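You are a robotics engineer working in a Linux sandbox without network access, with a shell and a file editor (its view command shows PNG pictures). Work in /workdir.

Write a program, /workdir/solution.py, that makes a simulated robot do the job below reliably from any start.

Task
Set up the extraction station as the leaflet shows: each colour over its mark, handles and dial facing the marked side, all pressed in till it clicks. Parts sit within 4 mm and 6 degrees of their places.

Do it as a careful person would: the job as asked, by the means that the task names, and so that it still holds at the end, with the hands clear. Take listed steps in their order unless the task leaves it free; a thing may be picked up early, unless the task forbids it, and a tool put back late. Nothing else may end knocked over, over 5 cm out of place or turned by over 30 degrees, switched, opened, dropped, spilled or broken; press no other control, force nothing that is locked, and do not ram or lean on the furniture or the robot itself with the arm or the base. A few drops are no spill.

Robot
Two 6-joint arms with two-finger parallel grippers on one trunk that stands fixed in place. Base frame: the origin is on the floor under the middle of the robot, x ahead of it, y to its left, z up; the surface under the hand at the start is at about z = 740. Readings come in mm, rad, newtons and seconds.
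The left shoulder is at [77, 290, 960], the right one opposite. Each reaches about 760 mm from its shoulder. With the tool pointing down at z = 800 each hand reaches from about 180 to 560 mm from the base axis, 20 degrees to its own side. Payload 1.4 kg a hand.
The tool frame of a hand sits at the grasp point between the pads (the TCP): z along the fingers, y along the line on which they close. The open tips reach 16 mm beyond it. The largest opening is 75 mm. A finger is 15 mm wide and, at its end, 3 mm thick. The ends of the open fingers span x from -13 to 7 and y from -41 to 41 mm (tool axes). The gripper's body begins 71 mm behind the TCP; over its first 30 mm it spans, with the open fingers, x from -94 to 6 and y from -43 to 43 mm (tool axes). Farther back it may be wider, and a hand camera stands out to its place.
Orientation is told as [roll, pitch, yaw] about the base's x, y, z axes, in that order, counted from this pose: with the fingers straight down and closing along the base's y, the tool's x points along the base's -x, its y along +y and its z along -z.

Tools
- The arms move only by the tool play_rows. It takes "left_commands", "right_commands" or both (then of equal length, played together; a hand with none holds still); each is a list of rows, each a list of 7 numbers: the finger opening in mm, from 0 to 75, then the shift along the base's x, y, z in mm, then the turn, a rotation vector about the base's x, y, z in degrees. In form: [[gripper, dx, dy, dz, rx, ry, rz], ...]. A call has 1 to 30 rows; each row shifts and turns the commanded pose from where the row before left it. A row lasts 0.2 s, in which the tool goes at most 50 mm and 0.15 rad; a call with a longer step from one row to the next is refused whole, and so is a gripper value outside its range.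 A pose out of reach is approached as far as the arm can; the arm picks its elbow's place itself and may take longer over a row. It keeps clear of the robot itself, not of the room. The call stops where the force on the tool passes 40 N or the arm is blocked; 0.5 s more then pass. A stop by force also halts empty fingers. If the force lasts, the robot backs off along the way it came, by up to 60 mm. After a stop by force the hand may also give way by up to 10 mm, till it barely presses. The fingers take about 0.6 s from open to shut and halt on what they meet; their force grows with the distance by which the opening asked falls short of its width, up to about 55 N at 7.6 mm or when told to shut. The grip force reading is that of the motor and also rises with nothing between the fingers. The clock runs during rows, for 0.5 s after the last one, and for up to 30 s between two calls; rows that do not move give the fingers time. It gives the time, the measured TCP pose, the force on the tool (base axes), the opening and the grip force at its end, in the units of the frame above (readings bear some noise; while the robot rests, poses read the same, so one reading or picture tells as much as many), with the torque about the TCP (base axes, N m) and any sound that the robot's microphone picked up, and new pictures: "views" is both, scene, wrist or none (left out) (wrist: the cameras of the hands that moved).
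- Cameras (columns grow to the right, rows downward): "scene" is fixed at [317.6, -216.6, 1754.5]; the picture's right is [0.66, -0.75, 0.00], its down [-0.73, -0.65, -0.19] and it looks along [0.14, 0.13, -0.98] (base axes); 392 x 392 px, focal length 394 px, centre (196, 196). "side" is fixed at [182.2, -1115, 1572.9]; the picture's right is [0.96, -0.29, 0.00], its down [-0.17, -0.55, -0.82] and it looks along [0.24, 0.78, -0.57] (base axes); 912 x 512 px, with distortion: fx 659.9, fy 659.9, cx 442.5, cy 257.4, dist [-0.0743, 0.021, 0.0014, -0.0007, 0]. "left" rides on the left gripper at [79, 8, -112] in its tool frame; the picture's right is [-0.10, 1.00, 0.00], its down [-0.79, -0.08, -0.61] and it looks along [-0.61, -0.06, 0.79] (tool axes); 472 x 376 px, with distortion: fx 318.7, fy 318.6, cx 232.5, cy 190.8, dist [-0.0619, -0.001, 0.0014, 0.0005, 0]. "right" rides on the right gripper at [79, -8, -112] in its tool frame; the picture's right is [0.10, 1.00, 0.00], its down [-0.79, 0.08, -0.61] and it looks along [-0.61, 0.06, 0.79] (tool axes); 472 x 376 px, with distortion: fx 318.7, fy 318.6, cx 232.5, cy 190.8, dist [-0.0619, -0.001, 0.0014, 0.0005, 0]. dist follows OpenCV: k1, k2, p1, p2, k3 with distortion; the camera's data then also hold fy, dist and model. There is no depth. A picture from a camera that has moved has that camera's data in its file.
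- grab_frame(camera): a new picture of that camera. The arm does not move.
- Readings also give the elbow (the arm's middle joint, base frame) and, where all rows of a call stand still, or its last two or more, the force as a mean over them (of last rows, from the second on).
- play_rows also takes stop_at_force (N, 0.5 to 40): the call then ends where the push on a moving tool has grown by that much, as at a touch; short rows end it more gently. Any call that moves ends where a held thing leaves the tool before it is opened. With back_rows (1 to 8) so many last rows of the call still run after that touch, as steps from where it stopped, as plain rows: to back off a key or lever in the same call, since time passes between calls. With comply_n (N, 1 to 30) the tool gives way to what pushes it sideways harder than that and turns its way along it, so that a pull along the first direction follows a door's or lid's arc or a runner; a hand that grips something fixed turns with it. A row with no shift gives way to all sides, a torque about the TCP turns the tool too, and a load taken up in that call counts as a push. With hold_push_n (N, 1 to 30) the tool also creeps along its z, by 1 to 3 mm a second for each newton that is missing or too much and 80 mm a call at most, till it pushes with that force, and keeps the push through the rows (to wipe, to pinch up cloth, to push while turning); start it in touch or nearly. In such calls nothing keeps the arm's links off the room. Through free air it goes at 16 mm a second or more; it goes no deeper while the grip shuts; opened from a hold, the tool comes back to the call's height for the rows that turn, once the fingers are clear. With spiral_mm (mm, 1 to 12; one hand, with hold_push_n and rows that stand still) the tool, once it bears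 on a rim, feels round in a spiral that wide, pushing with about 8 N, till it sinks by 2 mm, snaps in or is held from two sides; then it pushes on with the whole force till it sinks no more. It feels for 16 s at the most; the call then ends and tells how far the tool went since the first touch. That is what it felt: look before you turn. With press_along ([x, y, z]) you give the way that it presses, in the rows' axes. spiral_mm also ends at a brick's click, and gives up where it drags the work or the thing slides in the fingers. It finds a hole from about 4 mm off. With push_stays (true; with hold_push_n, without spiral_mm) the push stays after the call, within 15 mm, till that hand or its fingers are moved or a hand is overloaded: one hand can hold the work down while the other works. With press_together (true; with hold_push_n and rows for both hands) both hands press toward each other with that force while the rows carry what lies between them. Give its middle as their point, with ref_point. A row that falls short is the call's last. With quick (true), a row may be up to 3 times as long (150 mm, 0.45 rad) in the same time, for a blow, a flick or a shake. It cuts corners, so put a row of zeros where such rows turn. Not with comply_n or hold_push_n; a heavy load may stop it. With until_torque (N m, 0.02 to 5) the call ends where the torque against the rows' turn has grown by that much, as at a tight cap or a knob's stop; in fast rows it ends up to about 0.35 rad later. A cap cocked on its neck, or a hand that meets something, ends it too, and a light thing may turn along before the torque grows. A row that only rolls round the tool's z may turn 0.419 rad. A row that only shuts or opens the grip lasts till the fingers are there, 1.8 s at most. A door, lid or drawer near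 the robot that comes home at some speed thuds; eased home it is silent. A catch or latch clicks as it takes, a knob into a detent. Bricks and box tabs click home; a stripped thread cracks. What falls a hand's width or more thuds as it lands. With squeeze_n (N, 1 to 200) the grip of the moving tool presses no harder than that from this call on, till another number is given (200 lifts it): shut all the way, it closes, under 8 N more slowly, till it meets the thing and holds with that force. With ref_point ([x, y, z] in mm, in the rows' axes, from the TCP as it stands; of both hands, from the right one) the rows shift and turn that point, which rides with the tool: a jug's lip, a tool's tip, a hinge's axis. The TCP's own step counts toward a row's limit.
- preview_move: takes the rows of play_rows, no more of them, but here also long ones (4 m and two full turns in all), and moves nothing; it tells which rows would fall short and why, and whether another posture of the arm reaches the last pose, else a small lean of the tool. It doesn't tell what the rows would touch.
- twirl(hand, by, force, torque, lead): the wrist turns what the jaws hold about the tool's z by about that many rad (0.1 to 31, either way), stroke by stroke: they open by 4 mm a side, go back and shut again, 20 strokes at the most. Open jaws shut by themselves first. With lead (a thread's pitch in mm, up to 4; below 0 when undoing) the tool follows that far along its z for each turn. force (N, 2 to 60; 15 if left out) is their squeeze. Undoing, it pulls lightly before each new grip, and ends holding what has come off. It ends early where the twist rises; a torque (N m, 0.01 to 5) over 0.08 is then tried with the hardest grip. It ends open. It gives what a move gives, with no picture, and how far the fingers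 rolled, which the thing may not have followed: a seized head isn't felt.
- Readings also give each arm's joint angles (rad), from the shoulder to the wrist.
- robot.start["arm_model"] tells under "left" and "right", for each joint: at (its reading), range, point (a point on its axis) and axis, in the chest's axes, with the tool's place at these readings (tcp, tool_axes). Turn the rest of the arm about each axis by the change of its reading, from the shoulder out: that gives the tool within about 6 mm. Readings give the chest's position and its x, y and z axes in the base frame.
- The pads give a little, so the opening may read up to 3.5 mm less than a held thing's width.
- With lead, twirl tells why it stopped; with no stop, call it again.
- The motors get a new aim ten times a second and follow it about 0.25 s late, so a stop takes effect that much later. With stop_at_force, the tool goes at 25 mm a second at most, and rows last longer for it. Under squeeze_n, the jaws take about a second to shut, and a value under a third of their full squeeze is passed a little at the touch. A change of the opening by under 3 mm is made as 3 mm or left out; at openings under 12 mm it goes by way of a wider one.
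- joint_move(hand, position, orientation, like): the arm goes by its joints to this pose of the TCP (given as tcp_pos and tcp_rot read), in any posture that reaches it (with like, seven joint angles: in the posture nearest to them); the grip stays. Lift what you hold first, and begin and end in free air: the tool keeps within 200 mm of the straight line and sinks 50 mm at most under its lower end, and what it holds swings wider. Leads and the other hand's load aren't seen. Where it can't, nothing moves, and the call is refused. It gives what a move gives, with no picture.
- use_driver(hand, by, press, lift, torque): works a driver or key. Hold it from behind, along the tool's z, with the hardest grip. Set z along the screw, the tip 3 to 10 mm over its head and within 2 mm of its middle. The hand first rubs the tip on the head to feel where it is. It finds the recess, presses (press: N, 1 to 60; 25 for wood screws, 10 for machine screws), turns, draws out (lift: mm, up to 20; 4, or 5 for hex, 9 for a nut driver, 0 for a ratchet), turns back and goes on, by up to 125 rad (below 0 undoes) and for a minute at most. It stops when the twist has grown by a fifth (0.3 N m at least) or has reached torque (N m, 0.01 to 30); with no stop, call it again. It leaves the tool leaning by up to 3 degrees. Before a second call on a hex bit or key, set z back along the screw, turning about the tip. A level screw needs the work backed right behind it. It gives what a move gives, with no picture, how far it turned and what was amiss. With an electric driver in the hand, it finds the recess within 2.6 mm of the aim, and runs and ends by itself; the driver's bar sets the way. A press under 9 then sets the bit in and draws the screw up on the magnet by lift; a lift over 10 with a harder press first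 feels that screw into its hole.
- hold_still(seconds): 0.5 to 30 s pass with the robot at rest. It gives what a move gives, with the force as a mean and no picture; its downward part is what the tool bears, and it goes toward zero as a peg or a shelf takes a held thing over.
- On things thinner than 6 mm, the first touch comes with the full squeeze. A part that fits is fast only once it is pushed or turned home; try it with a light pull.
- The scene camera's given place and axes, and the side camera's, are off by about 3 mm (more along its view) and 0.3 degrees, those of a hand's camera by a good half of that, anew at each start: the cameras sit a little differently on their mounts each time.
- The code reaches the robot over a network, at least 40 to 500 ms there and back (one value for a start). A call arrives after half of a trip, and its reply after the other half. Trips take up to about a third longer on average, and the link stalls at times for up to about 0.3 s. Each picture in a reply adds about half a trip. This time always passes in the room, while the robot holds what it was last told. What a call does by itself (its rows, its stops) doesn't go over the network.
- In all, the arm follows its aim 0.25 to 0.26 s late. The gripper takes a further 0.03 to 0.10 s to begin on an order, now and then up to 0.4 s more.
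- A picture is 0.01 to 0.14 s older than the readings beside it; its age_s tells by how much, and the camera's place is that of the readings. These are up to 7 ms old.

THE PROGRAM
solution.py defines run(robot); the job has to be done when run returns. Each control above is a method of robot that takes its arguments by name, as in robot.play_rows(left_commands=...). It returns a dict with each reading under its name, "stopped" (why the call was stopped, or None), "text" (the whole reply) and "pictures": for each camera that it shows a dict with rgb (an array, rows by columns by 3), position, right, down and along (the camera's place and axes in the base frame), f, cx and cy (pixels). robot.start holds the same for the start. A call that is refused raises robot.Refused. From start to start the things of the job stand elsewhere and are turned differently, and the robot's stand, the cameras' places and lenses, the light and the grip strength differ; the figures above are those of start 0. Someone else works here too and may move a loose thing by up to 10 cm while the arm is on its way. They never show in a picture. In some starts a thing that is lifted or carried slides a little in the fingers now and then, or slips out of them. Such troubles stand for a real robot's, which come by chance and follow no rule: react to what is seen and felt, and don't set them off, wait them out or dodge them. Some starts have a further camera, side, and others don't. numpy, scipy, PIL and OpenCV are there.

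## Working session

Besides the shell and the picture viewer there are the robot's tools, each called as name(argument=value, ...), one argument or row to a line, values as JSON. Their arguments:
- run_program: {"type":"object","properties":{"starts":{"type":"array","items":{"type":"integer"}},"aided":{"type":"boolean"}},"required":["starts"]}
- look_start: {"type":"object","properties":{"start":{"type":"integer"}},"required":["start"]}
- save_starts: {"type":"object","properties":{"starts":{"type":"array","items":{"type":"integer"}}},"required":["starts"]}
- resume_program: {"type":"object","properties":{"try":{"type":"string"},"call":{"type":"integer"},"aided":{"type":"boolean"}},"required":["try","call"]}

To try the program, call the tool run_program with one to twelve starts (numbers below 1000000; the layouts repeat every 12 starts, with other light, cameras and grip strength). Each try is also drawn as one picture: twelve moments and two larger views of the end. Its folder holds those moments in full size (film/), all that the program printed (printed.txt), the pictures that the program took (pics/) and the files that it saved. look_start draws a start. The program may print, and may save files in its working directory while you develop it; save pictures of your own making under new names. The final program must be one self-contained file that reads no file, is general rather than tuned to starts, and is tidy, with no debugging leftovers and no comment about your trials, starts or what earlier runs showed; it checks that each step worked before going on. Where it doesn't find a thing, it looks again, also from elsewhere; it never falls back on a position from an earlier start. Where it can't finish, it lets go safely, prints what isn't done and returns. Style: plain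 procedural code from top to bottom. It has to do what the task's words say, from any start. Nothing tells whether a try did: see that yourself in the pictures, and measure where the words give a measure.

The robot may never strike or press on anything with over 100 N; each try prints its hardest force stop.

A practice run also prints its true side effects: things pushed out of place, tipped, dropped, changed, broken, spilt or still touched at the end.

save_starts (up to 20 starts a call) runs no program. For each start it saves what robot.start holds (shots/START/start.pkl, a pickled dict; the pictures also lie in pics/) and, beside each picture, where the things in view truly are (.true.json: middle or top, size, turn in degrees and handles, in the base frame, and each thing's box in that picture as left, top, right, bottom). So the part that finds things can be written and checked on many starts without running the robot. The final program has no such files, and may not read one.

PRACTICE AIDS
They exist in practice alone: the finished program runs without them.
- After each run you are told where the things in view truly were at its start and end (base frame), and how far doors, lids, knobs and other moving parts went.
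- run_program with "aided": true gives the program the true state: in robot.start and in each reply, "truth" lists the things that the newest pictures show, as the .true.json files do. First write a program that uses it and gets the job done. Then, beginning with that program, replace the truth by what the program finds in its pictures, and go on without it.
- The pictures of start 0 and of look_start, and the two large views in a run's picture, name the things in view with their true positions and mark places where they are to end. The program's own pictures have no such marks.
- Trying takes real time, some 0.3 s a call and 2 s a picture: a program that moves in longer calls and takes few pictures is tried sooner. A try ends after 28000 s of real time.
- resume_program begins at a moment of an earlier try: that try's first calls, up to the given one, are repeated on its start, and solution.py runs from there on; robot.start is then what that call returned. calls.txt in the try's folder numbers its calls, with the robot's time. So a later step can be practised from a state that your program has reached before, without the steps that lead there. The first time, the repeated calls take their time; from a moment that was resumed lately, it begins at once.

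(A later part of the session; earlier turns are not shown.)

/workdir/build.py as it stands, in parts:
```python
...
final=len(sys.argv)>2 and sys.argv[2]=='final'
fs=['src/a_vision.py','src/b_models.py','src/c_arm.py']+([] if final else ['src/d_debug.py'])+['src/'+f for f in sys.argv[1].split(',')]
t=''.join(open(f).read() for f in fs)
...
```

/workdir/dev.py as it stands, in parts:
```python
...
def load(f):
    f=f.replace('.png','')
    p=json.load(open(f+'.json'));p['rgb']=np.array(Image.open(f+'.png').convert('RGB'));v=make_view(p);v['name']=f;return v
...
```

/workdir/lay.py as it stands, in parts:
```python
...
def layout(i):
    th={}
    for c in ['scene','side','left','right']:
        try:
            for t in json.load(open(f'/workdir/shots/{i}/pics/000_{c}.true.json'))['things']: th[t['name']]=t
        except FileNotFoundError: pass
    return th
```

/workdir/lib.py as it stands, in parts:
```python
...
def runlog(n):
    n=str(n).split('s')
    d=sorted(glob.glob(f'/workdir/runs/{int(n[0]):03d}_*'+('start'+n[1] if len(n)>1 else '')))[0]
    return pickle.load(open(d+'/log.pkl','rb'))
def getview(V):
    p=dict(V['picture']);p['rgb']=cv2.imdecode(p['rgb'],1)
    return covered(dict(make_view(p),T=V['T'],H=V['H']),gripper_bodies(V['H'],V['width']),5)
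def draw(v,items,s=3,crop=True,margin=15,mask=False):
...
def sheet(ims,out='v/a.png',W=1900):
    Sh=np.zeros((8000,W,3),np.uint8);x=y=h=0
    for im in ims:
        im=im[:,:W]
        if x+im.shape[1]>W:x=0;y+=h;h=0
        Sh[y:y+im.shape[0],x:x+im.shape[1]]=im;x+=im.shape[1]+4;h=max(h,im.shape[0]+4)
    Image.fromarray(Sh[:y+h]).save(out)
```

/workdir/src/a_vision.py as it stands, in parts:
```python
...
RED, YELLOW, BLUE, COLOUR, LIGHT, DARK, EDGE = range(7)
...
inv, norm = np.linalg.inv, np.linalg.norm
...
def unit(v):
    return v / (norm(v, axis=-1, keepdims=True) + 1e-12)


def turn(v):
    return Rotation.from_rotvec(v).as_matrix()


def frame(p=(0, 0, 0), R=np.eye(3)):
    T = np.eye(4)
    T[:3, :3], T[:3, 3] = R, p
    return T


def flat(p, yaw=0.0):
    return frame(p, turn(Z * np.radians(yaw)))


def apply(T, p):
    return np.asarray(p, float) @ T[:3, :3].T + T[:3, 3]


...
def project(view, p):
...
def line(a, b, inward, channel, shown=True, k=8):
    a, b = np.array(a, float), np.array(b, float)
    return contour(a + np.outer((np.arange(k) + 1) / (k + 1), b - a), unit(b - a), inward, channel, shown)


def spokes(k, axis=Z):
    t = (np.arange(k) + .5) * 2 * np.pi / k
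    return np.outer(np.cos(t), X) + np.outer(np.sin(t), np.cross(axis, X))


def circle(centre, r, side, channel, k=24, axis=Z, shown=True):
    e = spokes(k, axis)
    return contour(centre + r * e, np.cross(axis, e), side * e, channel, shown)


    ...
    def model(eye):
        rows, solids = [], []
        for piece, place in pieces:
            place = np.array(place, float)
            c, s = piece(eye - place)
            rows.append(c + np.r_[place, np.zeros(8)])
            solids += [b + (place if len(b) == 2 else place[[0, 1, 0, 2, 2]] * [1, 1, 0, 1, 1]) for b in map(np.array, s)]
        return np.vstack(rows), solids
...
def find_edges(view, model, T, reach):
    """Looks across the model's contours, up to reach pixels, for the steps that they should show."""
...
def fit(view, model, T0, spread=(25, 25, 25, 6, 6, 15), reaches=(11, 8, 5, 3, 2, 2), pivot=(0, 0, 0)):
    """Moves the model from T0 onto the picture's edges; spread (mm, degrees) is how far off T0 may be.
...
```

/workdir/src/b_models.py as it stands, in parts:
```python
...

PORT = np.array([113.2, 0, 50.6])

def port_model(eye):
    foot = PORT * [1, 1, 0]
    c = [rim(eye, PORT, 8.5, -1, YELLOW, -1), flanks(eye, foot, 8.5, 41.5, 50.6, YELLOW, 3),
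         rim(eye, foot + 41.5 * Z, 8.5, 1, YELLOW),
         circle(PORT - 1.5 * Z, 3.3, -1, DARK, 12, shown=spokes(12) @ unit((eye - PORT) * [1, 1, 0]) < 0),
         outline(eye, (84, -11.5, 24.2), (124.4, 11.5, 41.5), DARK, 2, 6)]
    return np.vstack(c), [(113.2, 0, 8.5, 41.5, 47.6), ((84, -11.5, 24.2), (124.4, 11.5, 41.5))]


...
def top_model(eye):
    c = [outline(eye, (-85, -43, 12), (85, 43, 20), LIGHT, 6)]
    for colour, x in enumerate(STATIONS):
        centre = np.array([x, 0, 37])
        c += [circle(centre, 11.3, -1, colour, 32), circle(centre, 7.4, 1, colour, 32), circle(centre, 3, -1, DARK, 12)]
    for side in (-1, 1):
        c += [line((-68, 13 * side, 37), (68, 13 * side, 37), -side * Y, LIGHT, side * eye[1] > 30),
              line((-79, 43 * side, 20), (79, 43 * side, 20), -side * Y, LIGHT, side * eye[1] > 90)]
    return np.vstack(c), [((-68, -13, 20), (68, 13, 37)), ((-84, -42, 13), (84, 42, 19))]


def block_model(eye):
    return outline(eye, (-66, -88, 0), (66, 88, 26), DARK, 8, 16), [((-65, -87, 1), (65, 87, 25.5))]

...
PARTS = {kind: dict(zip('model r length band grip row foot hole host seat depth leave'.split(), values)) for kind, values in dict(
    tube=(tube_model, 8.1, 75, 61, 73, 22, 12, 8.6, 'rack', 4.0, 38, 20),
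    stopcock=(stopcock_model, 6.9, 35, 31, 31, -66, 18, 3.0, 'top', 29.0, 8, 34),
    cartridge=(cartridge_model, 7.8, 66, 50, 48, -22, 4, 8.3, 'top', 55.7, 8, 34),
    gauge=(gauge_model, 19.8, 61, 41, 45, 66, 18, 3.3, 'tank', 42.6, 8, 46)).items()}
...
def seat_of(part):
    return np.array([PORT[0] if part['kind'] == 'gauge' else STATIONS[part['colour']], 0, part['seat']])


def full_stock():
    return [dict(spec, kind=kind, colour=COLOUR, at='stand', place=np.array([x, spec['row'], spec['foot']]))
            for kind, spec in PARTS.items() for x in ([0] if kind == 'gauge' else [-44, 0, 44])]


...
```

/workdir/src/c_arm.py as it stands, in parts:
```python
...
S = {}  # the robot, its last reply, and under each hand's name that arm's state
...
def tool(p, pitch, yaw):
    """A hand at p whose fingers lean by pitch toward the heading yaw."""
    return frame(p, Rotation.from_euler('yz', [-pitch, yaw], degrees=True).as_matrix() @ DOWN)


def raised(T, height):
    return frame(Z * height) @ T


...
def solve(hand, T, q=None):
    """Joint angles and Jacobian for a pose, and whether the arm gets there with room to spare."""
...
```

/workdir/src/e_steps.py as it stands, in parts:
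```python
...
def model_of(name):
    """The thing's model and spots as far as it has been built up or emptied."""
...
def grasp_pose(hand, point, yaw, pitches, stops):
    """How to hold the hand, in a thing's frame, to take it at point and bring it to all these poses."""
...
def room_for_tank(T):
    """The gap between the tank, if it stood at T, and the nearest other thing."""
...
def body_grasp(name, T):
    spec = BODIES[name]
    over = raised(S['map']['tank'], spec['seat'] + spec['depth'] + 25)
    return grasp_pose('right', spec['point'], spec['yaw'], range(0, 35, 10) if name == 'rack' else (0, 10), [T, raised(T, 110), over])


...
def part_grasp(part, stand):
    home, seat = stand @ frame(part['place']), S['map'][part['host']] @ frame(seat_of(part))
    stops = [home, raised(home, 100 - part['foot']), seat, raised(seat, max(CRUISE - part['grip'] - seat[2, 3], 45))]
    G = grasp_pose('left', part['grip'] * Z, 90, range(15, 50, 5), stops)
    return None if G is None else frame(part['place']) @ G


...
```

```bash
cd /workdir; cat > an5.py <<'E'
from lib import *
def rpy(T): return Rotation.from_matrix(T[:3,:3]).as_euler('xyz',degrees=True)
def tru(V,n):
    t=[t for t in V['truth'] if n in t['name']]
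    return t[0] if t else None
def trel(V,name):
    a=tru(V,'vacuum tank');b=tru(V,dict(top='tank top',rack='rack')[name])
    if not a or not b: return None
    A=flat((*a['centre'][:2],740),a['yaw'])@frame(-8.2*X)
    return apply(inv(A),np.array(b['centre'])-Z*dict(top=18.5,rack=40)[name])
for run in sys.argv[1:]:
    L,V=runlog(run)
    for i,v in enumerate(V):
        f=v.get('fits',[])
        if v['hand']=='left' and len(f)==2 and f[0][0]=='tank' and f[1][0] in('top','rack'):
            name=f[1][0];rel=inv(f[0][1])@f[1][1];t=trel(v,name)
            if t is None: continue
            e=rel[:3,3]-t; s=unit(rel[:3,3]+30*Z-apply(inv(f[0][1]),v['T'][:3,3]))
            out=''
            if name=='top':
                view=getview(v);S.update(parts=[dict(p,**PARTS[p['kind']]) for p in f[0][4]],done=f[0][5])
                T,sh,met=fit(view,model_of('rack')[0],f[0][1]@frame(6*Z))
                r=inv(f[0][1])@T; out='rack in tank %s %s %.2f true %s'%(r[:3,3],rpy(r),sh,trel(v,'rack'))
            print(run,i,name,'err',e,'along %.1f'%(e@s),'perp',e-(e@s)*s,out)
E
OMP_NUM_THREADS=1 python3 an5.py 16s3 16s0 16s2 15 13 12 11 10 2>&1 | awk '!(/16s3/ && NR%3)'
```

```text
16s3 14 rack err [ 0.1  2.9 -2.3] along 3.6 perp [-0.8 -0.1 -0.8] 
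16s3 20 rack err [-0.5  1.4 -1.7] along 1.8 perp [-0.9 -0.2 -0.9] 
16s3 50 top err [ 0.2  2.8 -1.5] along 3.1 perp [-0.7  0.2 -0.2] rack in tank [ 0.1 -2.3  4.5] [-1.9 -0.2 -0.4] 0.79 true [-0.3 -1.3  6. ]
16s3 55 top err [-0.2  3.9 -1.7] along 4.1 perp [-1.3  0.5  0.1] rack in tank [ 0.2 -1.7  4.1] [-1.6 -0.3 -0.5] 0.77 true [-0.3 -1.3  6. ]
16s3 60 top err [-0.2  4.3 -1.1] along 4.0 perp [-1.3  0.9  0.8] rack in tank [1.2 2.8 2.9] [ 2.2 -1.  -1.2] 0.65 true [-0.3 -1.3  6. ]
16s3 65 top err [ 0.4  5.4 -2.1] along 5.7 perp [-1.2  0.6  0.3] rack in tank [ 0.2 -1.9  4.1] [-1.9 -0.3 -0.4] 0.80 true [-0.3 -1.3  6. ]
16s3 69 top err [-0.2  3.5 -1.6] along 3.7 perp [-1.2  0.5  0.1] rack in tank [1.5 3.5 2.5] [ 2.5 -1.1 -1.4] 0.65 true [-0.3 -1.3  6. ]
16s3 74 top err [ 0.   5.1 -2.3] along 5.3 perp [-1.5  0.5  0. ] rack in tank [ 0.2 -1.7  4.1] [-1.6 -0.3 -0.5] 0.79 true [-0.3 -1.3  6. ]
16s3 78 top err [ 0.1  4.2 -2.2] along 4.6 perp [-1.1  0.3 -0.1] rack in tank [1.7 3.9 2.5] [ 3.  -1.3 -1.5] 0.65 true [-0.3 -1.3  6. ]
16s0 10 rack err [ 1.   2.4 -2.5] along 3.4 perp [-0.  -0.5 -1. ] 
16s0 12 rack err [ 0.   1.2 -1.9] along 1.8 perp [-0.5 -0.4 -1.1] 
16s0 13 rack err [ 0.   1.1 -1.3] along 1.6 perp [-0.4 -0.1 -0.3] 
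16s0 38 top err [0.4 1.5 0.5] along 1.2 perp [0.2 0.5 1. ] rack in tank [ 1.1 -3.3  6. ] [-1.6  0.3  0.3] 0.85 true [ 1.1 -1.   6. ]
16s0 40 top err [-0.2  0.8  0. ] along 0.6 perp [-0.4  0.3  0.3] rack in tank [ 1.1 -3.5  5.7] [-2.1  0.1  0.3] 0.77 true [ 1.1 -1.   6. ]
16s0 41 top err [-0.8  0.4  0.4] along -0.1 perp [-0.8  0.4  0.3] rack in tank [2.4 0.1 4. ] [ 0.2 -1.  -1.2] 0.40 true [ 1.1 -1.   6. ]
15 10 rack err [ 0.8  2.7 -1.7] along 3.3 perp [-0.2 -0.1 -0.3] 
15 12 rack err [-0.6  0.8 -1.7] along 1.3 perp [-1.  -0.2 -1.1] 
15 13 rack err [ 1.   0.6 -1.7] along 1.8 perp [ 0.4 -0.7 -0.6] 
10 2 rack err [ 0.7  0.4 -0.8] along 0.9 perp [ 0.5 -0.3 -0.4] 
10 3 rack err [-0.1  0.8 -1.4] along 1.3 perp [-0.4 -0.3 -0.8] 
Traceback (most recent call last):
  File "/workdir/an5.py", line 22, in <module>
    T,sh,met=fit(view,model_of('rack')[0],f[0][1]@frame(6*Z))
                      ~~~~~~~~^^^^^^^^
  File "e_steps", line 19, in model_of
    for model,T in items:
    
KeyError: 'at'
```

```bash
cd /workdir; cat > an6.py <<'E'
from lib import *
def rpy(T): return Rotation.from_matrix(T[:3,:3]).as_euler('xyz',degrees=True)
def sub(model,sel):
    def m(eye):
        c,s=model(eye); return c[sel(c)],s
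    return m
for run,ids in (('16s3',(50,60,69)),('16s0',(38,40,41))):
    L,V=runlog(run)
    for i in ids:
        v=V[i];f=v['fits'];view=getview(v);S.update(parts=[dict(p,**PARTS[p['kind']]) for p in f[0][4]],done=f[0][5])
        for k,(name,subs) in enumerate((('tank',dict(all=lambda c:c[:,0]<999,noglass=lambda c:c[:,9]!=EDGE,novalve=lambda c:c[:,0]>-88,noport=lambda c:c[:,0]<84,nofeet=lambda c:c[:,2]!=.5,marksfeet=lambda c:(abs(c[:,0])<84)&(c[:,9]!=EDGE),noblock=lambda c:~((c[:,9]==DARK)&(c[:,2]>20)&(c[:,2]<45)))),
            ('top',dict(all=lambda c:c[:,0]<999,rings=lambda c:c[:,9]!=LIGHT,nomid=lambda c:(c[:,9]==LIGHT)|(abs(c[:,0])>20),plate=lambda c:c[:,2]<30)))):
            T0=f[k][1];s=unit(T0[:3,3]+30*Z-view['T'][:3,3]);o=[]
            for n,sel in subs.items():
                T,sh,met=fit(view,sub(model_of(name)[0],sel),T0,reaches=(3,2,2,2))
                p=(0,0,90) if name=='tank' else (0,0,10)
                d=apply(inv(T0)@T,p)-p
                o.append('%s %s%s'%(n,d,rpy(inv(T0)@T)))
            print(run,i,name,' | '.join(o))
E
OMP_NUM_THREADS=1 python3 an6.py; OMP_NUM_THREADS=1 python3 - <<'E'
import os; os.chdir('/workdir')
from lib import *
ims=[]
for run,i in (('16s3',60),('16s0',40)):
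    L,V=runlog(run);v=V[i];f=v['fits'];view=getview(v);S.update(parts=[dict(p,**PARTS[p['kind']]) for p in f[0][4]],done=f[0][5])
    ims.append(draw(view,[(model_of('tank')[0],f[0][1]),(model_of('top')[0],f[1][1])],5,margin=6))
sheet(ims,W=2000)
E
```

```text
16s3 50 tank all [-0. -0.  0.][-0.  0.  0.] | noglass [-0.  -0.1  0.2][-0.   0.   0.1] | novalve [-0.2  1.4 -0.9][-0.8 -0.4 -0.3] | noport [-0.1 -0.4  0. ][ 0.5 -0.4 -0.4] | nofeet [ 0.  -0.2  0.1][0.2 0.1 0.1] | marksfeet [-0.2 -0.3  0. ][ 0.4 -0.4 -0.4] | noblock [-0.  -0.2  0.2][ 0.2 -0.   0. ]
16s3 50 top all [-0.2 -1.   0.4][-0.3  0.2  0.3] | rings [ 2.2  7.  -2.1][ 3.9 -1.4 -3. ] | nomid [-0. -0. -0.][-0.  0. -0.] | plate [-0.3 -1.2  0.4][-0.4  0.2  0.4]
16s3 60 tank all [-0.  0.  0.][-0.  0.  0.] | noglass [-0.  -0.1  0.1][-0.1  0.   0. ] | novalve [-0.1  1.2 -0.9][-0.6 -0.4 -0.3] | noport [-0.2 -0.4  0.2][ 0.4 -0.4 -0.4] | nofeet [ 0.1 -0.5  0.2][0.5 0.1 0.1] | marksfeet [-0.3  0.1 -0.3][ 0.3 -0.6 -0.6] | noblock [-0.1 -0.1  0.1][ 0.1 -0.   0. ]
16s3 60 top all [-0.4 -1.5  0.6][-0.5  0.4  0.6] | rings [ 0.5  2.1 -0.4][ 2.6 -0.3 -0.6] | nomid [-0.  -0.1  0.1][-0.  0.  0.] | plate [-0.4 -2.3  1. ][-0.8  0.6  0.9]
16s3 69 tank all [-0. -0.  0.][-0. -0.  0.] | noglass [-0.  -0.1  0.1][-0.  0.  0.] | novalve [-0.1  1.  -0.8][-0.5 -0.3 -0.2] | noport [-0.4 -0.8  0.4][ 0.6 -0.5 -0.3] | nofeet [ 0.1 -0.3  0.2][0.3 0.1 0.1] | marksfeet [-0.4 -0.4  0.1][ 0.5 -0.6 -0.5] | noblock [-0.1 -0.3  0.2][ 0.1 -0.   0. ]
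16s3 69 top all [-0.1 -0.5  0.2][-0.1  0.1  0.2] | rings [ 0.7  2.8 -0.5][ 3.  -0.5 -1. ] | nomid [-0. -0.  0.][-0.  0.  0.] | plate [-0.2 -1.4  0.6][-0.4  0.3  0.6]
16s0 38 tank all [ 0.  0. -0.][ 0. -0. -0.] | noglass [ 0.1 -0.3  0.4][-0.   0.2  0.2] | novalve [-0.2  1.3 -0.8][-0.8 -0.3 -0.2] | noport [-0.3 -1.1  0.7][ 0.7 -0.4 -0.4] | nofeet [ 0.1  0.1 -0.3][ 0.3 -0.  -0. ] | marksfeet [-0.3 -1.   0.7][ 0.7 -0.4 -0.4] | noblock [ 0.1 -0.2  0.1][0.1 0.1 0.1]
16s0 38 top all [ 0. -0. -0.][-0. -0. -0.] | rings [ 2.2  6.6 -2.4][ 3.4 -1.4 -2.9] | nomid [ 0. -0. -0.][-0. -0. -0.] | plate [-0.1 -0.1 -0. ][-0.2 -0.1 -0. ]
16s0 40 tank all [-0. -0.  0.][-0.  0.  0.] | noglass [-0.  -0.1  0.1][-0.1  0.1  0.1] | novalve [-0.2  0.7 -0.5][-0.4 -0.2 -0.2] | noport [-0.5 -0.8  0.5][ 0.5 -0.6 -0.4] | nofeet [ 0.1 -0.1 -0. ][0.2 0.1 0.1] | marksfeet [-0.5 -0.4  0.2][ 0.4 -0.6 -0.4] | noblock [-0.  -0.1  0.1][0.  0.  0.1]
16s0 40 top all [ 0.  0. -0.][ 0. -0.  0.] | rings [ 1.4  5.3 -1.8][ 3.  -1.3 -2.5] | nomid [ 0. -0. -0.][-0. -0. -0.] | plate [-0.  -0.5 -0. ][-0.4 -0.1 -0. ]
16s0 41 tank all [ 0. -0.  0.][ 0. -0. -0.] | noglass [-0.  -0.3  0.3][0.  0.1 0.1] | novalve [-0.6  0.6 -0.2][-0.8 -0.3 -0.2] | noport [-0.6 -1.   0.7][ 0.6 -0.6 -0.5] | nofeet [ 0.  -0.1  0. ][0.1 0.1 0.1] | marksfeet [-0.3 -0.7  0.4][ 0.5 -0.5 -0.4] | noblock [ 0.  -0.1  0.1][0.  0.1 0.1]
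16s0 41 top all [ 0. -0. -0.][-0. -0. -0.] | rings [ 1.3  4.7 -1.9][ 2.2 -1.3 -2.2] | nomid [ 0. -0. -0.][-0. -0. -0.] | plate [-0.1 -0.3  0.2][-0.1  0.   0.1]
```

View /workdir/v/a.png

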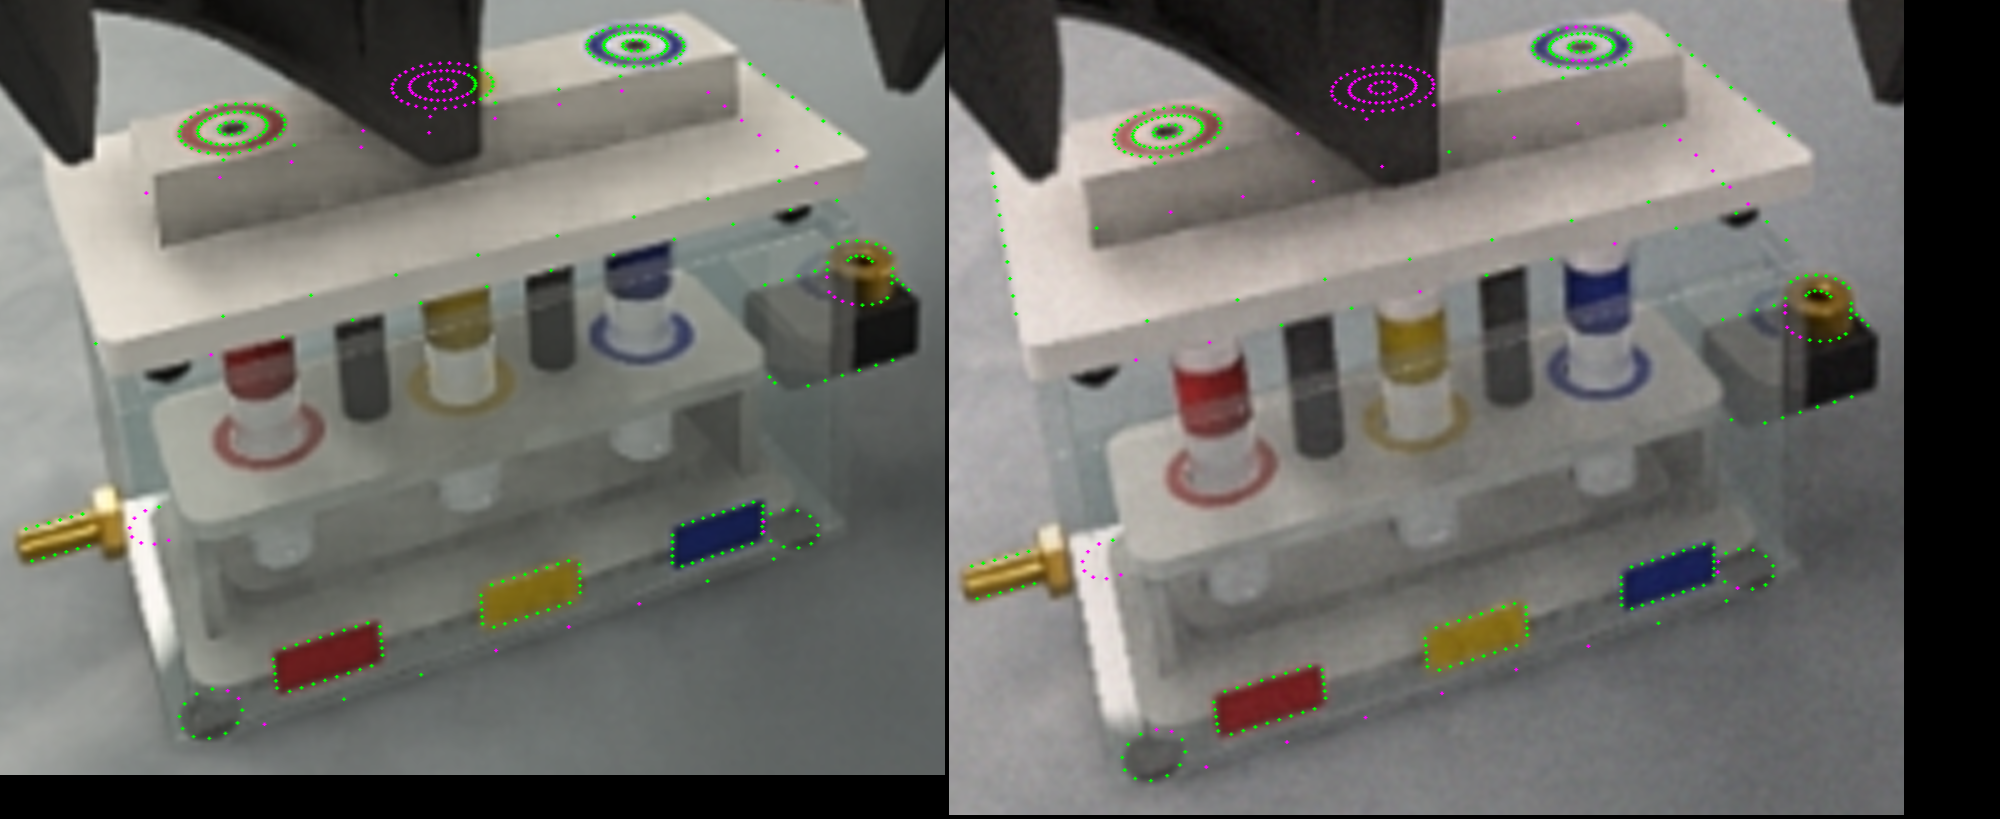

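```bash
cd /workdir; cat > an7.py <<'E'
from lib import *
from scipy.optimize import least_squares
# rectified looks at the pegs: plane y = const in lid frame
ims=[]
for run,i in (('16s0',38),('16s0',40),('16s3',48)):
    L,V=runlog(run);v=V[i];f=v['fits'];view=getview(v);T=f[1][1]
    for sx in (-1,1):
        c=project(view,apply(T,(72*sx,-30,3)));s=22;x0,y0=int(c[0])-12,int(c[1])-10
        im=cv2.resize(view['rgb'][y0:y0+20,x0:x0+24],None,fx=s,fy=s,interpolation=cv2.INTER_CUBIC)
        for r,z,col in ((3,0,(0,255,0)),(5.3,4,(255,0,255)),(5.3,8,(0,255,255))):
            for p in project(view,apply(T,np.array([72*sx,-30,z])+r*spokes(24))):
                cv2.circle(im,tuple(np.round((p-[x0,y0]+.5)*s-.5).astype(int)),3,col,-1)
        ims.append(im[::-1,::-1])
sheet(ims,W=1620)
E
OMP_NUM_THREADS=1 python3 an7.py
```

```text
(no output)
```

View /workdir/v/a.png

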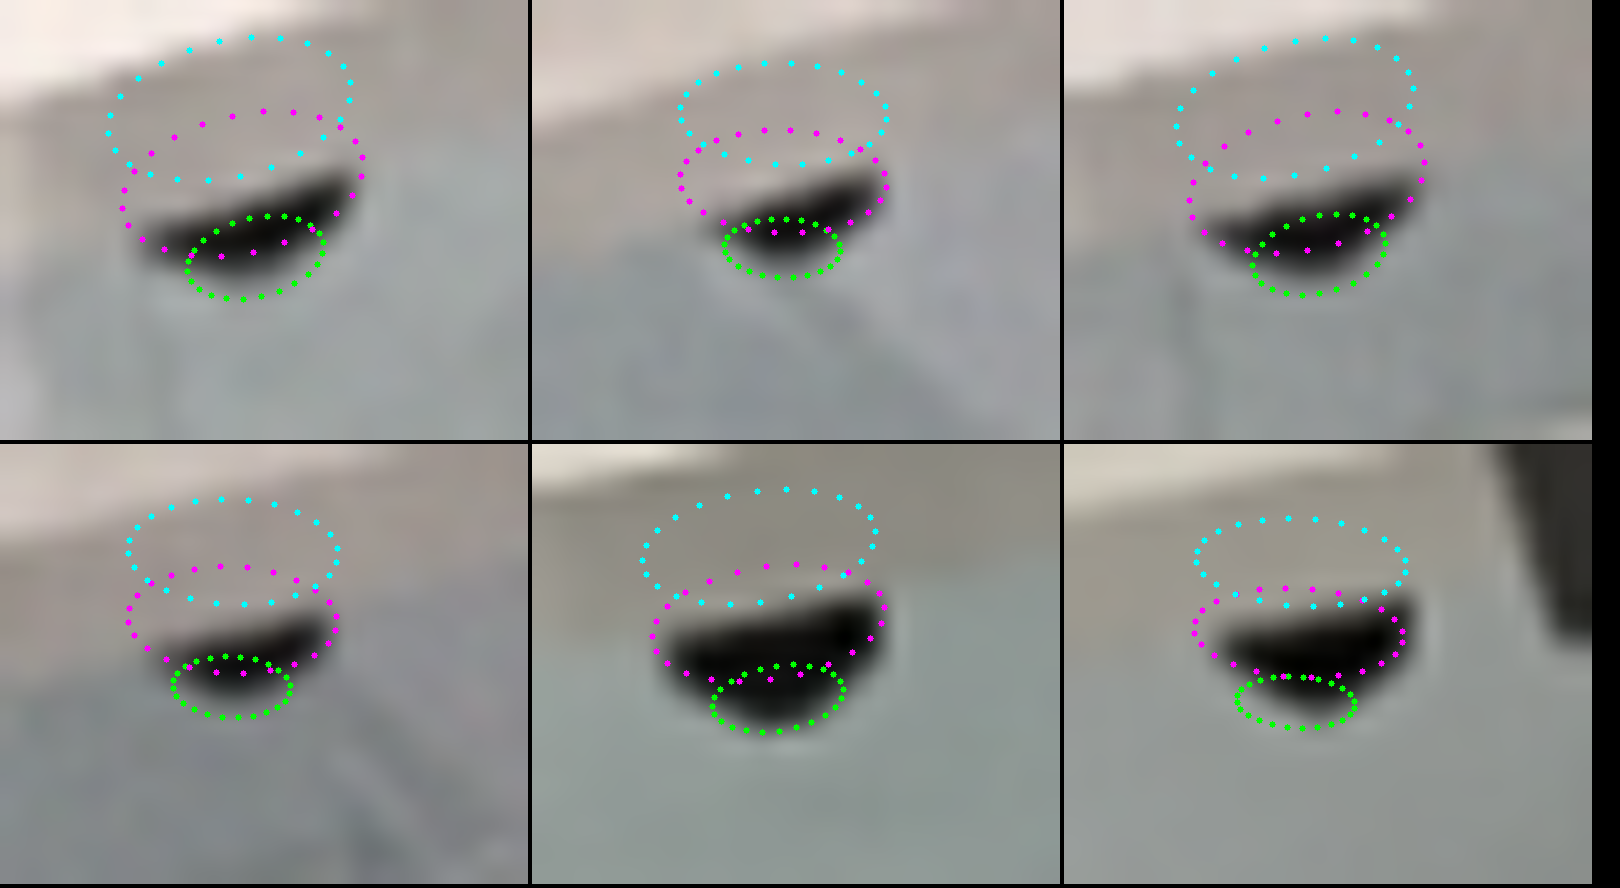

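```bash
cd /workdir; python3 - <<'E'
t=open('src/b_models.py').read()
t=t.replace("""              line((-79, 43 * side, 20), (79, 43 * side, 20), -side * Y, LIGHT, side * eye[1] > 90)]
""","""              line((-79, 43 * side, 20), (79, 43 * side, 20), -side * Y, LIGHT, side * eye[1] > 90)]
        peg = np.array([72 * side, 30 * np.sign(eye[1]), 0])
        for angle in (-1, 1):
            e = turn(angle * Z) @ unit((eye - peg) * [1, 1, 0])
            c.append(line(peg + 2.2 * e, peg + 5.3 * e + 4 * Z, -e, DARK, k=7))
""")
open('src/b_models.py','w').write(t)
E
cat > an5.py <<'E'
from lib import *
def rpy(T): return Rotation.from_matrix(T[:3,:3]).as_euler('xyz',degrees=True)
def tru(V,n):
    t=[t for t in V['truth'] if n in t['name']]
    return t[0] if t else None
def trel(V,name):
    a=tru(V,'vacuum tank');b=tru(V,dict(top='tank top',rack='rack')[name])
    if not a or not b: return None
    A=flat((*a['centre'][:2],740),a['yaw'])@frame(-8.2*X)
    return apply(inv(A),np.array(b['centre'])-Z*dict(top=18.5,rack=40)[name])
for run in sys.argv[1:]:
    L,V=runlog(run);E={}
    for i,v in enumerate(V):
        f=v.get('fits',[])
        if v['hand']=='left' and len(f)==2 and f[0][0]=='tank' and f[1][0] in('top','rack'):
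            name=f[1][0];t=trel(v,name)
            if t is None: continue
            view=getview(v);S.update(parts=[dict(p,**PARTS[p['kind']]) for p in f[0][4]],done=f[0][5]);S['right']['load']=name
            A=fit(view,model_of('tank')[0],f[0][1])[0];B,sh,met=fit(view,model_of(name)[0],f[1][1])
            rel=inv(A)@B;e=rel[:3,3]-t
            E.setdefault(name,[]).append(np.r_[e,rpy(rel)[2]-(tru(v,dict(top='tank top',rack='rack')[name])['yaw']-tru(v,'vacuum tank')['yaw']),sh*10])
    for n,e in E.items(): print(run,n,len(e),np.mean(e,0),np.std(e,0))
E
OMP_NUM_THREADS=1 python3 an5.py 16s3 16s0 16s2 15 18
```

```text
16s3 rack 7 [ 0.   2.1 -1.8 -0.3  7.9] [0.5 2.6 0.5 0.5 0.6]
16s3 top 20 [-0.2  2.9 -1.4 -0.5  9.3] [0.3 0.4 0.4 0.4 0.4]
16s0 rack 3 [ 0.4  1.5 -1.9 -0.6  8.4] [0.5 0.6 0.5 0.2 0.2]
16s0 top 3 [-0.2  0.9  0.3 -0.6  9. ] [0.5 0.6 0.2 0.6 0.3]
15 rack 3 [ 0.4  1.4 -1.7 -0.4  8.5] [0.7 0.9 0.  0.4 0.2]
18 top 3 [ 0.3  2.2 -0.6 -0.4  8.7] [0.3 0.4 0.5 0.2 0.5]
```

```bash
cd /workdir; cat > an8.py <<'E'
from lib import *
# residuals per feature group of the tank, over all pictures with a good fit, with that group left out
def sub(model,sel):
    def m(eye):
        c,s=model(eye); return c[sel(c)],s
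    return m
groups=dict(valve=lambda c:c[:,0]<-88,port=lambda c:(c[:,0]>84)&(c[:,2]>41.6),block=lambda c:(c[:,0]>84.1)&(c[:,2]<41.6)&(c[:,9]==DARK),feet=lambda c:c[:,2]==.5)
rows={g:[] for g in groups}
for run in ('16s3','16s0','16s2','15','13','12'):
    L,V=runlog(run);n=0
    for i,v in enumerate(V):
        for f in v.get('fits',[]):
            if f[0]=='tank' and f[2]>.7 and (v['hand']=='right' or i%3==0):
                view=getview(v);S.update(parts=[],done=[])
                o=[]
                for g,sel in groups.items():
                    T,sh,met=fit(view,sub(tank_model,lambda c:~sel(c)),f[1],reaches=(3,2,2))
                    p,uv,nn,w=find_edges(view,sub(tank_model,sel),T,2)
                    if len(p)<4: continue
                    A=np.array([((project(view,apply(T,p+.1*e))-project(view,apply(T,p)))*nn).sum(1)/.1 for e in np.eye(3)]).T
                    b=((uv-project(view,apply(T,p)))*nn).sum(1)
                    w=w*(abs(b)<1.5)
                    rows[g].append((np.c_[A,np.ones(len(p))]*w[:,None],b*w,v['hand']))
for g,r in rows.items():
    for hand in ('left','right','leftright'):
        A=np.vstack([x[0] for x in r if x[2] in hand]);b=np.concatenate([x[1] for x in r if x[2] in hand])
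        print(g,hand,len(b),np.round(np.linalg.solve(A.T@A+np.eye(4)*3,A.T@b),2).tolist())
E
OMP_NUM_THREADS=1 python3 an8.py
```

```text
valve left 204 [0.0, 0.46, 0.69, 0.35]
valve right 42 [0.0, 0.13, 0.25, -0.27]
valve leftright 246 [0.0, 0.07, 0.93, 0.28]
port left 360 [-0.37, 0.28, -0.25, 0.07]
port right 124 [-0.28, -0.16, 0.08, 0.14]
port leftright 484 [-0.34, 0.18, -0.2, 0.1]
block left 237 [0.53, -0.21, -0.43, 0.31]
block right 127 [0.43, -0.06, -0.14, 0.26]
block leftright 364 [0.53, 0.05, -0.52, 0.29]
feet left 817 [0.32, -0.61, 0.25, -0.02]
feet right 294 [-0.13, 0.26, 0.15, -0.03]
feet leftright 1111 [0.12, -0.16, 0.25, -0.03]
```

```bash
cd /workdir; python3 - <<'E'
t=open('src/b_models.py').read()
t=t.replace("32.3]","33]").replace("PORT = np.array([113.2, 0, 50.6])","PORT = np.array([113, 0, 50.5])")
t=t.replace("8.5, 41.5, 50.6, YELLOW, 3)","8.5, 41.2, 50.5, YELLOW, 3)").replace("foot + 41.5 * Z","foot + 41.2 * Z")
t=t.replace("(84, -11.5, 24.2), (124.4, 11.5, 41.5)","(84, -11.5, 23.8), (125, 11.5, 41.1)").replace("(113.2, 0, 8.5, 41.5, 47.6)","(113, 0, 8.5, 41.2, 47.6)")
open('src/b_models.py','w').write(t)
E
OMP_NUM_THREADS=1 python3 an5.py 16s3 16s0 16s2 15 18; cat lay.py | head -30
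```

```text
16s3 rack 7 [ 0.2  1.7 -1.5 -0.2  7.9] [0.4 2.6 0.5 0.5 0.6]
16s3 top 20 [-0.   2.5 -1.  -0.3  9.3] [0.3 0.5 0.5 0.4 0.4]
16s0 rack 3 [ 0.4  1.1 -1.4 -0.5  8.4] [0.6 0.5 0.4 0.2 0.2]
16s0 top 3 [ 0.1  0.4  0.6 -0.5  9. ] [0.4 0.4 0.3 0.5 0.3]
15 rack 3 [ 0.4  0.9 -1.1 -0.2  8.5] [0.6 0.8 0.2 0.4 0.2]
18 top 3 [ 0.6  1.4 -0.2 -0.2  8.7] [0.3 0.4 0.3 0.2 0.5]
import json,numpy as np
def layout(i):
    th={}
    for c in ['scene','side','left','right']:
        try:
            for t in json.load(open(f'/workdir/shots/{i}/pics/000_{c}.true.json'))['things']: th[t['name']]=t
        except FileNotFoundError: pass
    return th
```

```bash
cd /workdir; cat > an9.py <<'E'
from lib import *
from lay import layout
S['parts']=full_stock();S['done']=[]
for k,p in enumerate(S['parts']): p['colour']=k%3
Q=dict(left=solve('left',tool((380,-60,880),20,-55))[0],right=solve('right',tool((380,-150,880),10,0))[0])
angles=lambda h:Q[h]
def P(t,dx=0): return flat((*t['centre'][:2],740),t['yaw'])@frame(-dx*X)
lays=[]
for i in range(12):
    th=layout(i);lays.append(dict(tank=P(th['vacuum tank'],8.2),rack=P(th['collecting rack']),top=P(th['tank top']),stand=P(th['cartridge stand'])))
pit=lambda G:None if G is None else int(round(np.degrees(np.arccos(-G[2,2]))))
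for yaw in (-135,-145,-155):
  for x,y in ((370,-110),(385,-70),(385,-95),(385,-120),(400,-95),(400,-120),(415,-100)):
    W=flat((x,y,740),yaw);rooms=[];pp=[];wr=[];rr=[]
    for m in lays:
        S['map']=dict(m);rooms.append(int(room_for_tank(W)))
    for m in (lays[0],lays[3],lays[7]):
        S['map']=dict(m,tank=W,rack=raised(W,6),top=raised(W,80))
        Gs=[part_grasp(p,m['stand']) for p in S['parts']]
        pp.append(max(pit(G) or 99 for G in Gs))
        wr.append(None if Gs[-1] is None else int(apply(W@frame(seat_of(S['parts'][-1])-S['parts'][-1]['place'])@Gs[-1],-200*Z)[0]))
        rr.append((pit(grasp_pose('right',(81,0,80),90,range(10,60,5),[m['tank'],raised(m['tank'],45),W,raised(W,100)])),pit(body_grasp('rack',m['rack'])),pit(body_grasp('top',flat((485,-335,740),-110)))))
    print(yaw,x,y,'room',sorted(rooms)[:4],'pitch',pp,'wrist',wr,rr)
E
OMP_NUM_THREADS=1 python3 an9.py; python3 -c "
import pickle;s=pickle.load(open('/workdir/shots/0/start.pkl','rb'));print(s['arm_model']['right']['range'])"
```

```text
[[-2.58309, 3.01942], [-1.53589, 2.05949], [0.0, 0.0], [0.03491, 3.05433], [-1.53589, 1.53589], [0.03491, 3.10669], [-2.05949, 2.05949]]Traceback (most recent call last):
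  File "/workdir/an9.py", line 10, in <module>
    th=layout(i);lays.append(dict(tank=P(th['vacuum tank'],8.2),rack=P(th['collecting rack']),top=P(th['tank top']),stand=P(th['cartridge stand'])))
                                                                                                                            ~~^^^^^^^^^^^^^^^^^^^
KeyError: 'cartridge stand'
```

```bash
cd /workdir; python3 - <<'E'
from lay import layout
for i in range(12):
    th=layout(i)
    print(i,[(n[:14],t['centre'][:2],t['yaw']) for n,t in th.items() if n in('vacuum tank','collecting rack','tank top','cartridge stand','vacuum gauge')])
E
```

```text
0 [('vacuum tank', [514.0, -146.0], -114.0), ('collecting rac', [426.0, -401.0], -84.0), ('tank top', [576.0, -376.0], -93.0), ('vacuum gauge', [589.0, 85.0], -96.0), ('cartridge stan', [524.0, 92.0], -96.0)]
1 [('vacuum tank', [544.0, -114.0], -80.0), ('collecting rac', [384.0, -359.0], -78.0), ('tank top', [678.0, -353.0], -80.0), ('vacuum gauge', [529.0, 97.0], -92.0), ('cartridge stan', [464.0, 99.0], -92.0)]
2 [('vacuum tank', [593.0, -121.0], -111.0), ('collecting rac', [462.0, -369.0], -65.0), ('tank top', [674.0, -367.0], -90.0), ('vacuum gauge', [539.0, 107.0], -84.0), ('cartridge stan', [473.0, 101.0], -84.0)]
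3 [('vacuum tank', [528.0, -139.0], -70.0), ('collecting rac', [438.0, -379.0], -95.0), ('tank top', [628.0, -372.0], -76.0), ('vacuum gauge', [559.0, 103.0], -85.0), ('cartridge stan', [493.0, 97.0], -85.0)]
4 [('vacuum tank', [538.0, -139.0], -92.0), ('collecting rac', [374.0, -381.0], -122.0), ('tank top', [583.0, -374.0], -78.0), ('vacuum gauge', [603.0, 95.0], -82.0), ('cartridge stan', [538.0, 86.0], -82.0)]
5 [('vacuum tank', [571.0, -95.0], -110.0), ('collecting rac', [385.0, -264.0], -64.0), ('tank top', [606.0, -342.0], -86.0), ('vacuum gauge', [522.0, 138.0], -88.0), ('cartridge stan', [456.0, 137.0], -88.0)]
6 [('vacuum tank', [583.0, -127.0], -89.0), ('collecting rac', [456.0, -295.0], -112.0), ('tank top', [715.0, -328.0], -100.0), ('vacuum gauge', [564.0, 79.0], -98.0), ('cartridge stan', [499.0, 88.0], -98.0)]
7 [('vacuum tank', [509.0, -116.0], -91.0), ('collecting rac', [410.0, -381.0], -79.0), ('tank top', [568.0, -390.0], -91.0), ('vacuum gauge', [607.0, 98.0], -92.0)]
8 [('vacuum tank', [575.0, -135.0], -66.0), ('collecting rac', [429.0, -352.0], -89.0), ('tank top', [648.0, -390.0], -78.0), ('vacuum gauge', [547.0, 73.0], -104.0), ('cartridge stan', [483.0, 90.0], -104.0)]
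9 [('vacuum tank', [612.0, -122.0], -124.0), ('collecting rac', [432.0, -243.0], -85.0), ('tank top', [631.0, -380.0], -102.0), ('vacuum gauge', [582.0, 103.0], -84.0), ('cartridge stan', [516.0, 96.0], -84.0)]
10 [('vacuum tank', [548.0, -126.0], -75.0), ('collecting rac', [417.0, -358.0], -57.0), ('tank top', [612.0, -374.0], -91.0), ('vacuum gauge', [585.0, 94.0], -87.0), ('cartridge stan', [519.0, 92.0], -87.0)]
11 [('vacuum tank', [532.0, -132.0], -71.0), ('collecting rac', [364.0, -269.0], -106.0), ('tank top', [572.0, -376.0], -91.0), ('vacuum gauge', [576.0, 97.0], -89.0), ('cartridge stan', [510.0, 95.0], -89.0)]
```

```bash
cd /workdir; sed -i "s/stand=P(th\['cartridge stand'\])/stand=P(th['vacuum gauge'])@frame(-66*Y)/" an9.py; OMP_NUM_THREADS=1 python3 an9.py
```

```text
-135 370 -110 room [0, 2, 15, 28] pitch [30, 25, 30] wrist [219, 230, 219] [(10, 0, 0), (10, 0, 0), (10, 0, 0)]
-135 385 -70 room [0, 0, 0, 0] pitch [30, 20, 30] wrist [234, 256, 234] [(10, 0, 0), (10, 0, 0), (10, 0, 0)]
-135 385 -95 room [0, 2, 9, 10] pitch [30, 25, 30] wrist [234, 245, 234] [(10, 0, 0), (10, 0, 0), (10, 0, 0)]
-135 385 -120 room [0, 0, 0, 34] pitch [30, 30, 30] wrist [234, 234, 234] [(10, 0, 0), (10, 0, 0), (10, 0, 0)]
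-135 400 -95 room [0, 0, 6, 9] pitch [30, 25, 30] wrist [249, 260, 249] [(10, 0, 0), (10, 0, 0), (10, 0, 0)]
-135 400 -120 room [0, 0, 0, 25] pitch [30, 30, 30] wrist [249, 249, 249] [(10, 0, 0), (10, 0, 0), (10, 0, 0)]
-135 415 -100 room [0, 0, 0, 2] pitch [30, 30, 30] wrist [264, 264, 264] [(10, 0, 0), (10, 0, 0), (10, 0, 0)]
-145 370 -110 room [11, 11, 18, 33] pitch [30, 25, 30] wrist [220, 238, 220] [(10, 0, 0), (10, 0, 0), (10, 0, 0)]
-145 385 -70 room [0, 0, 0, 0] pitch [30, 20, 30] wrist [235, 253, 235] [(10, 0, 0), (10, 0, 0), (10, 0, 0)]
-145 385 -95 room [12, 13, 16, 19] pitch [30, 25, 30] wrist [235, 253, 235] [(10, 0, 0), (10, 0, 0), (10, 0, 0)]
-145 385 -120 room [0, 0, 5, 33] pitch [30, 30, 30] wrist [235, 243, 235] [(10, 0, 0), (10, 0, 0), (10, 0, 0)]
-145 400 -95 room [5, 7, 7, 14] pitch [30, 25, 30] wrist [250, 268, 250] [(10, 0, 0), (10, 0, 0), (10, 0, 0)]
-145 400 -120 room [0, 0, 0, 32] pitch [30, 30, 30] wrist [250, 258, 250] [(10, 0, 0), (10, 0, 0), (10, 0, 0)]
-145 415 -100 room [0, 0, 3, 14] pitch [30, 30, 30] wrist [265, 273, 265] [(10, 0, 0), (10, 0, 0), (10, 0, 0)]
-155 370 -110 room [19, 21, 26, 35] pitch [30, 25, 30] wrist [225, 238, 225] [(10, 0, 0), (10, 0, 0), (10, 0, 0)]
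-155 385 -70 room [0, 7, 10, 11] pitch [30, 25, 30] wrist [240, 253, 240] [(10, 0, 0), (10, 0, 0), (10, 0, 0)]
-155 385 -95 room [20, 26, 28, 32] pitch [30, 25, 30] wrist [240, 253, 240] [(10, 0, 0), (10, 0, 0), (10, 0, 0)]
-155 385 -120 room [5, 6, 10, 44] pitch [30, 30, 30] wrist [240, 253, 240] [(10, 0, 0), (10, 0, 0), (10, 0, 0)]
-155 400 -95 room [20, 22, 22, 27] pitch [30, 30, 30] wrist [255, 268, 255] [(10, 0, 0), (10, 0, 0), (10, 0, 0)]
-155 400 -120 room [2, 3, 4, 46] pitch [35, 35, 35] wrist [255, 268, 255] [(10, 0, 0), (10, 0, 0), (10, 0, 0)]
-155 415 -100 room [9, 11, 16, 29] pitch [35, 35, 35] wrist [270, 283, 270] [(10, 0, 0), (10, 0, 0), (10, 0, 0)]
```

```bash
cd /workdir; sed -i "s/for yaw in (-135,-145,-155)/for yaw in (-160,-168,-176)/; s/for x,y in .*/for x,y in ((370,-80),(370,-100),(385,-65),(385,-85),(385,-105),(400,-70),(400,-90)):/" an9.py; OMP_NUM_THREADS=1 python3 an9.py
```

```text
-160 370 -80 room [12, 24, 26, 30] pitch [30, 25, 30] wrist [229, 240, 229] [(10, 0, 0), (10, 0, 0), (10, 0, 0)]
-160 370 -100 room [30, 31, 32, 37] pitch [30, 25, 30] wrist [229, 240, 229] [(10, 0, 0), (10, 0, 0), (10, 0, 0)]
-160 385 -65 room [0, 10, 11, 13] pitch [30, 25, 30] wrist [244, 255, 244] [(10, 0, 0), (10, 0, 0), (10, 0, 0)]
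-160 385 -85 room [18, 30, 31, 33] pitch [30, 25, 30] wrist [244, 255, 244] [(10, 0, 0), (10, 0, 0), (10, 0, 0)]
-160 385 -105 room [20, 23, 27, 38] pitch [30, 30, 30] wrist [244, 255, 244] [(10, 0, 0), (10, 0, 0), (10, 0, 0)]
-160 400 -70 room [5, 13, 16, 16] pitch [30, 30, 30] wrist [259, 270, 259] [(10, 0, 0), (10, 0, 0), (10, 0, 0)]
-160 400 -90 room [25, 29, 31, 32] pitch [30, 30, 30] wrist [259, 270, 259] [(10, 0, 0), (10, 0, 0), (10, 0, 0)]
-168 370 -80 room [25, 38, 40, 40] pitch [30, 25, 30] wrist [238, 245, 238] [(None, 0, 0), (None, 0, 0), (None, 0, 0)]
-168 370 -100 room [30, 38, 38, 45] pitch [30, 30, 30] wrist [238, 245, 238] [(10, 0, 0), (10, 0, 0), (10, 0, 0)]
-168 385 -65 room [12, 21, 23, 25] pitch [30, 25, 30] wrist [253, 260, 253] [(None, 0, 0), (None, 0, 0), (None, 0, 0)]
-168 385 -85 room [32, 41, 42, 43] pitch [30, 30, 30] wrist [253, 260, 253] [(10, 0, 0), (10, 0, 0), (10, 0, 0)]
-168 385 -105 room [22, 30, 30, 52] pitch [35, 35, 35] wrist [253, 260, 253] [(10, 0, 0), (10, 0, 0), (10, 0, 0)]
-168 400 -70 room [19, 23, 27, 29] pitch [30, 30, 30] wrist [268, 275, 268] [(None, 0, 0), (None, 0, 0), (None, 0, 0)]
-168 400 -90 room [34, 39, 41, 42] pitch [35, 35, 35] wrist [268, 275, 268] [(10, 0, 0), (10, 0, 0), (10, 0, 0)]
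-176 370 -80 room [39, 47, 51, 52] pitch [30, 30, 30] wrist [250, 252, 250] [(None, None, 0), (None, None, 0), (None, None, 0)]
-176 370 -100 room [27, 39, 42, 59] pitch [35, 35, 35] wrist [250, 252, 250] [(None, 0, 0), (None, 0, 0), (None, 0, 0)]
-176 385 -65 room [25, 33, 37, 38] pitch [30, 30, 30] wrist [265, 267, 265] [(None, None, 0), (None, None, 0), (None, None, 0)]
-176 385 -85 room [41, 45, 52, 53] pitch [35, 35, 35] wrist [265, 267, 265] [(None, 0, 0), (None, 0, 0), (None, 0, 0)]
-176 385 -105 room [21, 33, 36, 65] pitch [35, 35, 35] wrist [265, 267, 265] [(None, 0, 0), (None, 0, 0), (None, 0, 0)]
-176 400 -70 room [32, 34, 40, 44] pitch [35, 35, 35] wrist [280, 282, 280] [(None, 0, 0), (None, 0, 0), (None, 0, 0)]
-176 400 -90 room [35, 46, 50, 52] pitch [35, 35, 35] wrist [280, 282, 280] [(None, 0, 0), (None, 0, 0), (None, 0, 0)]
```

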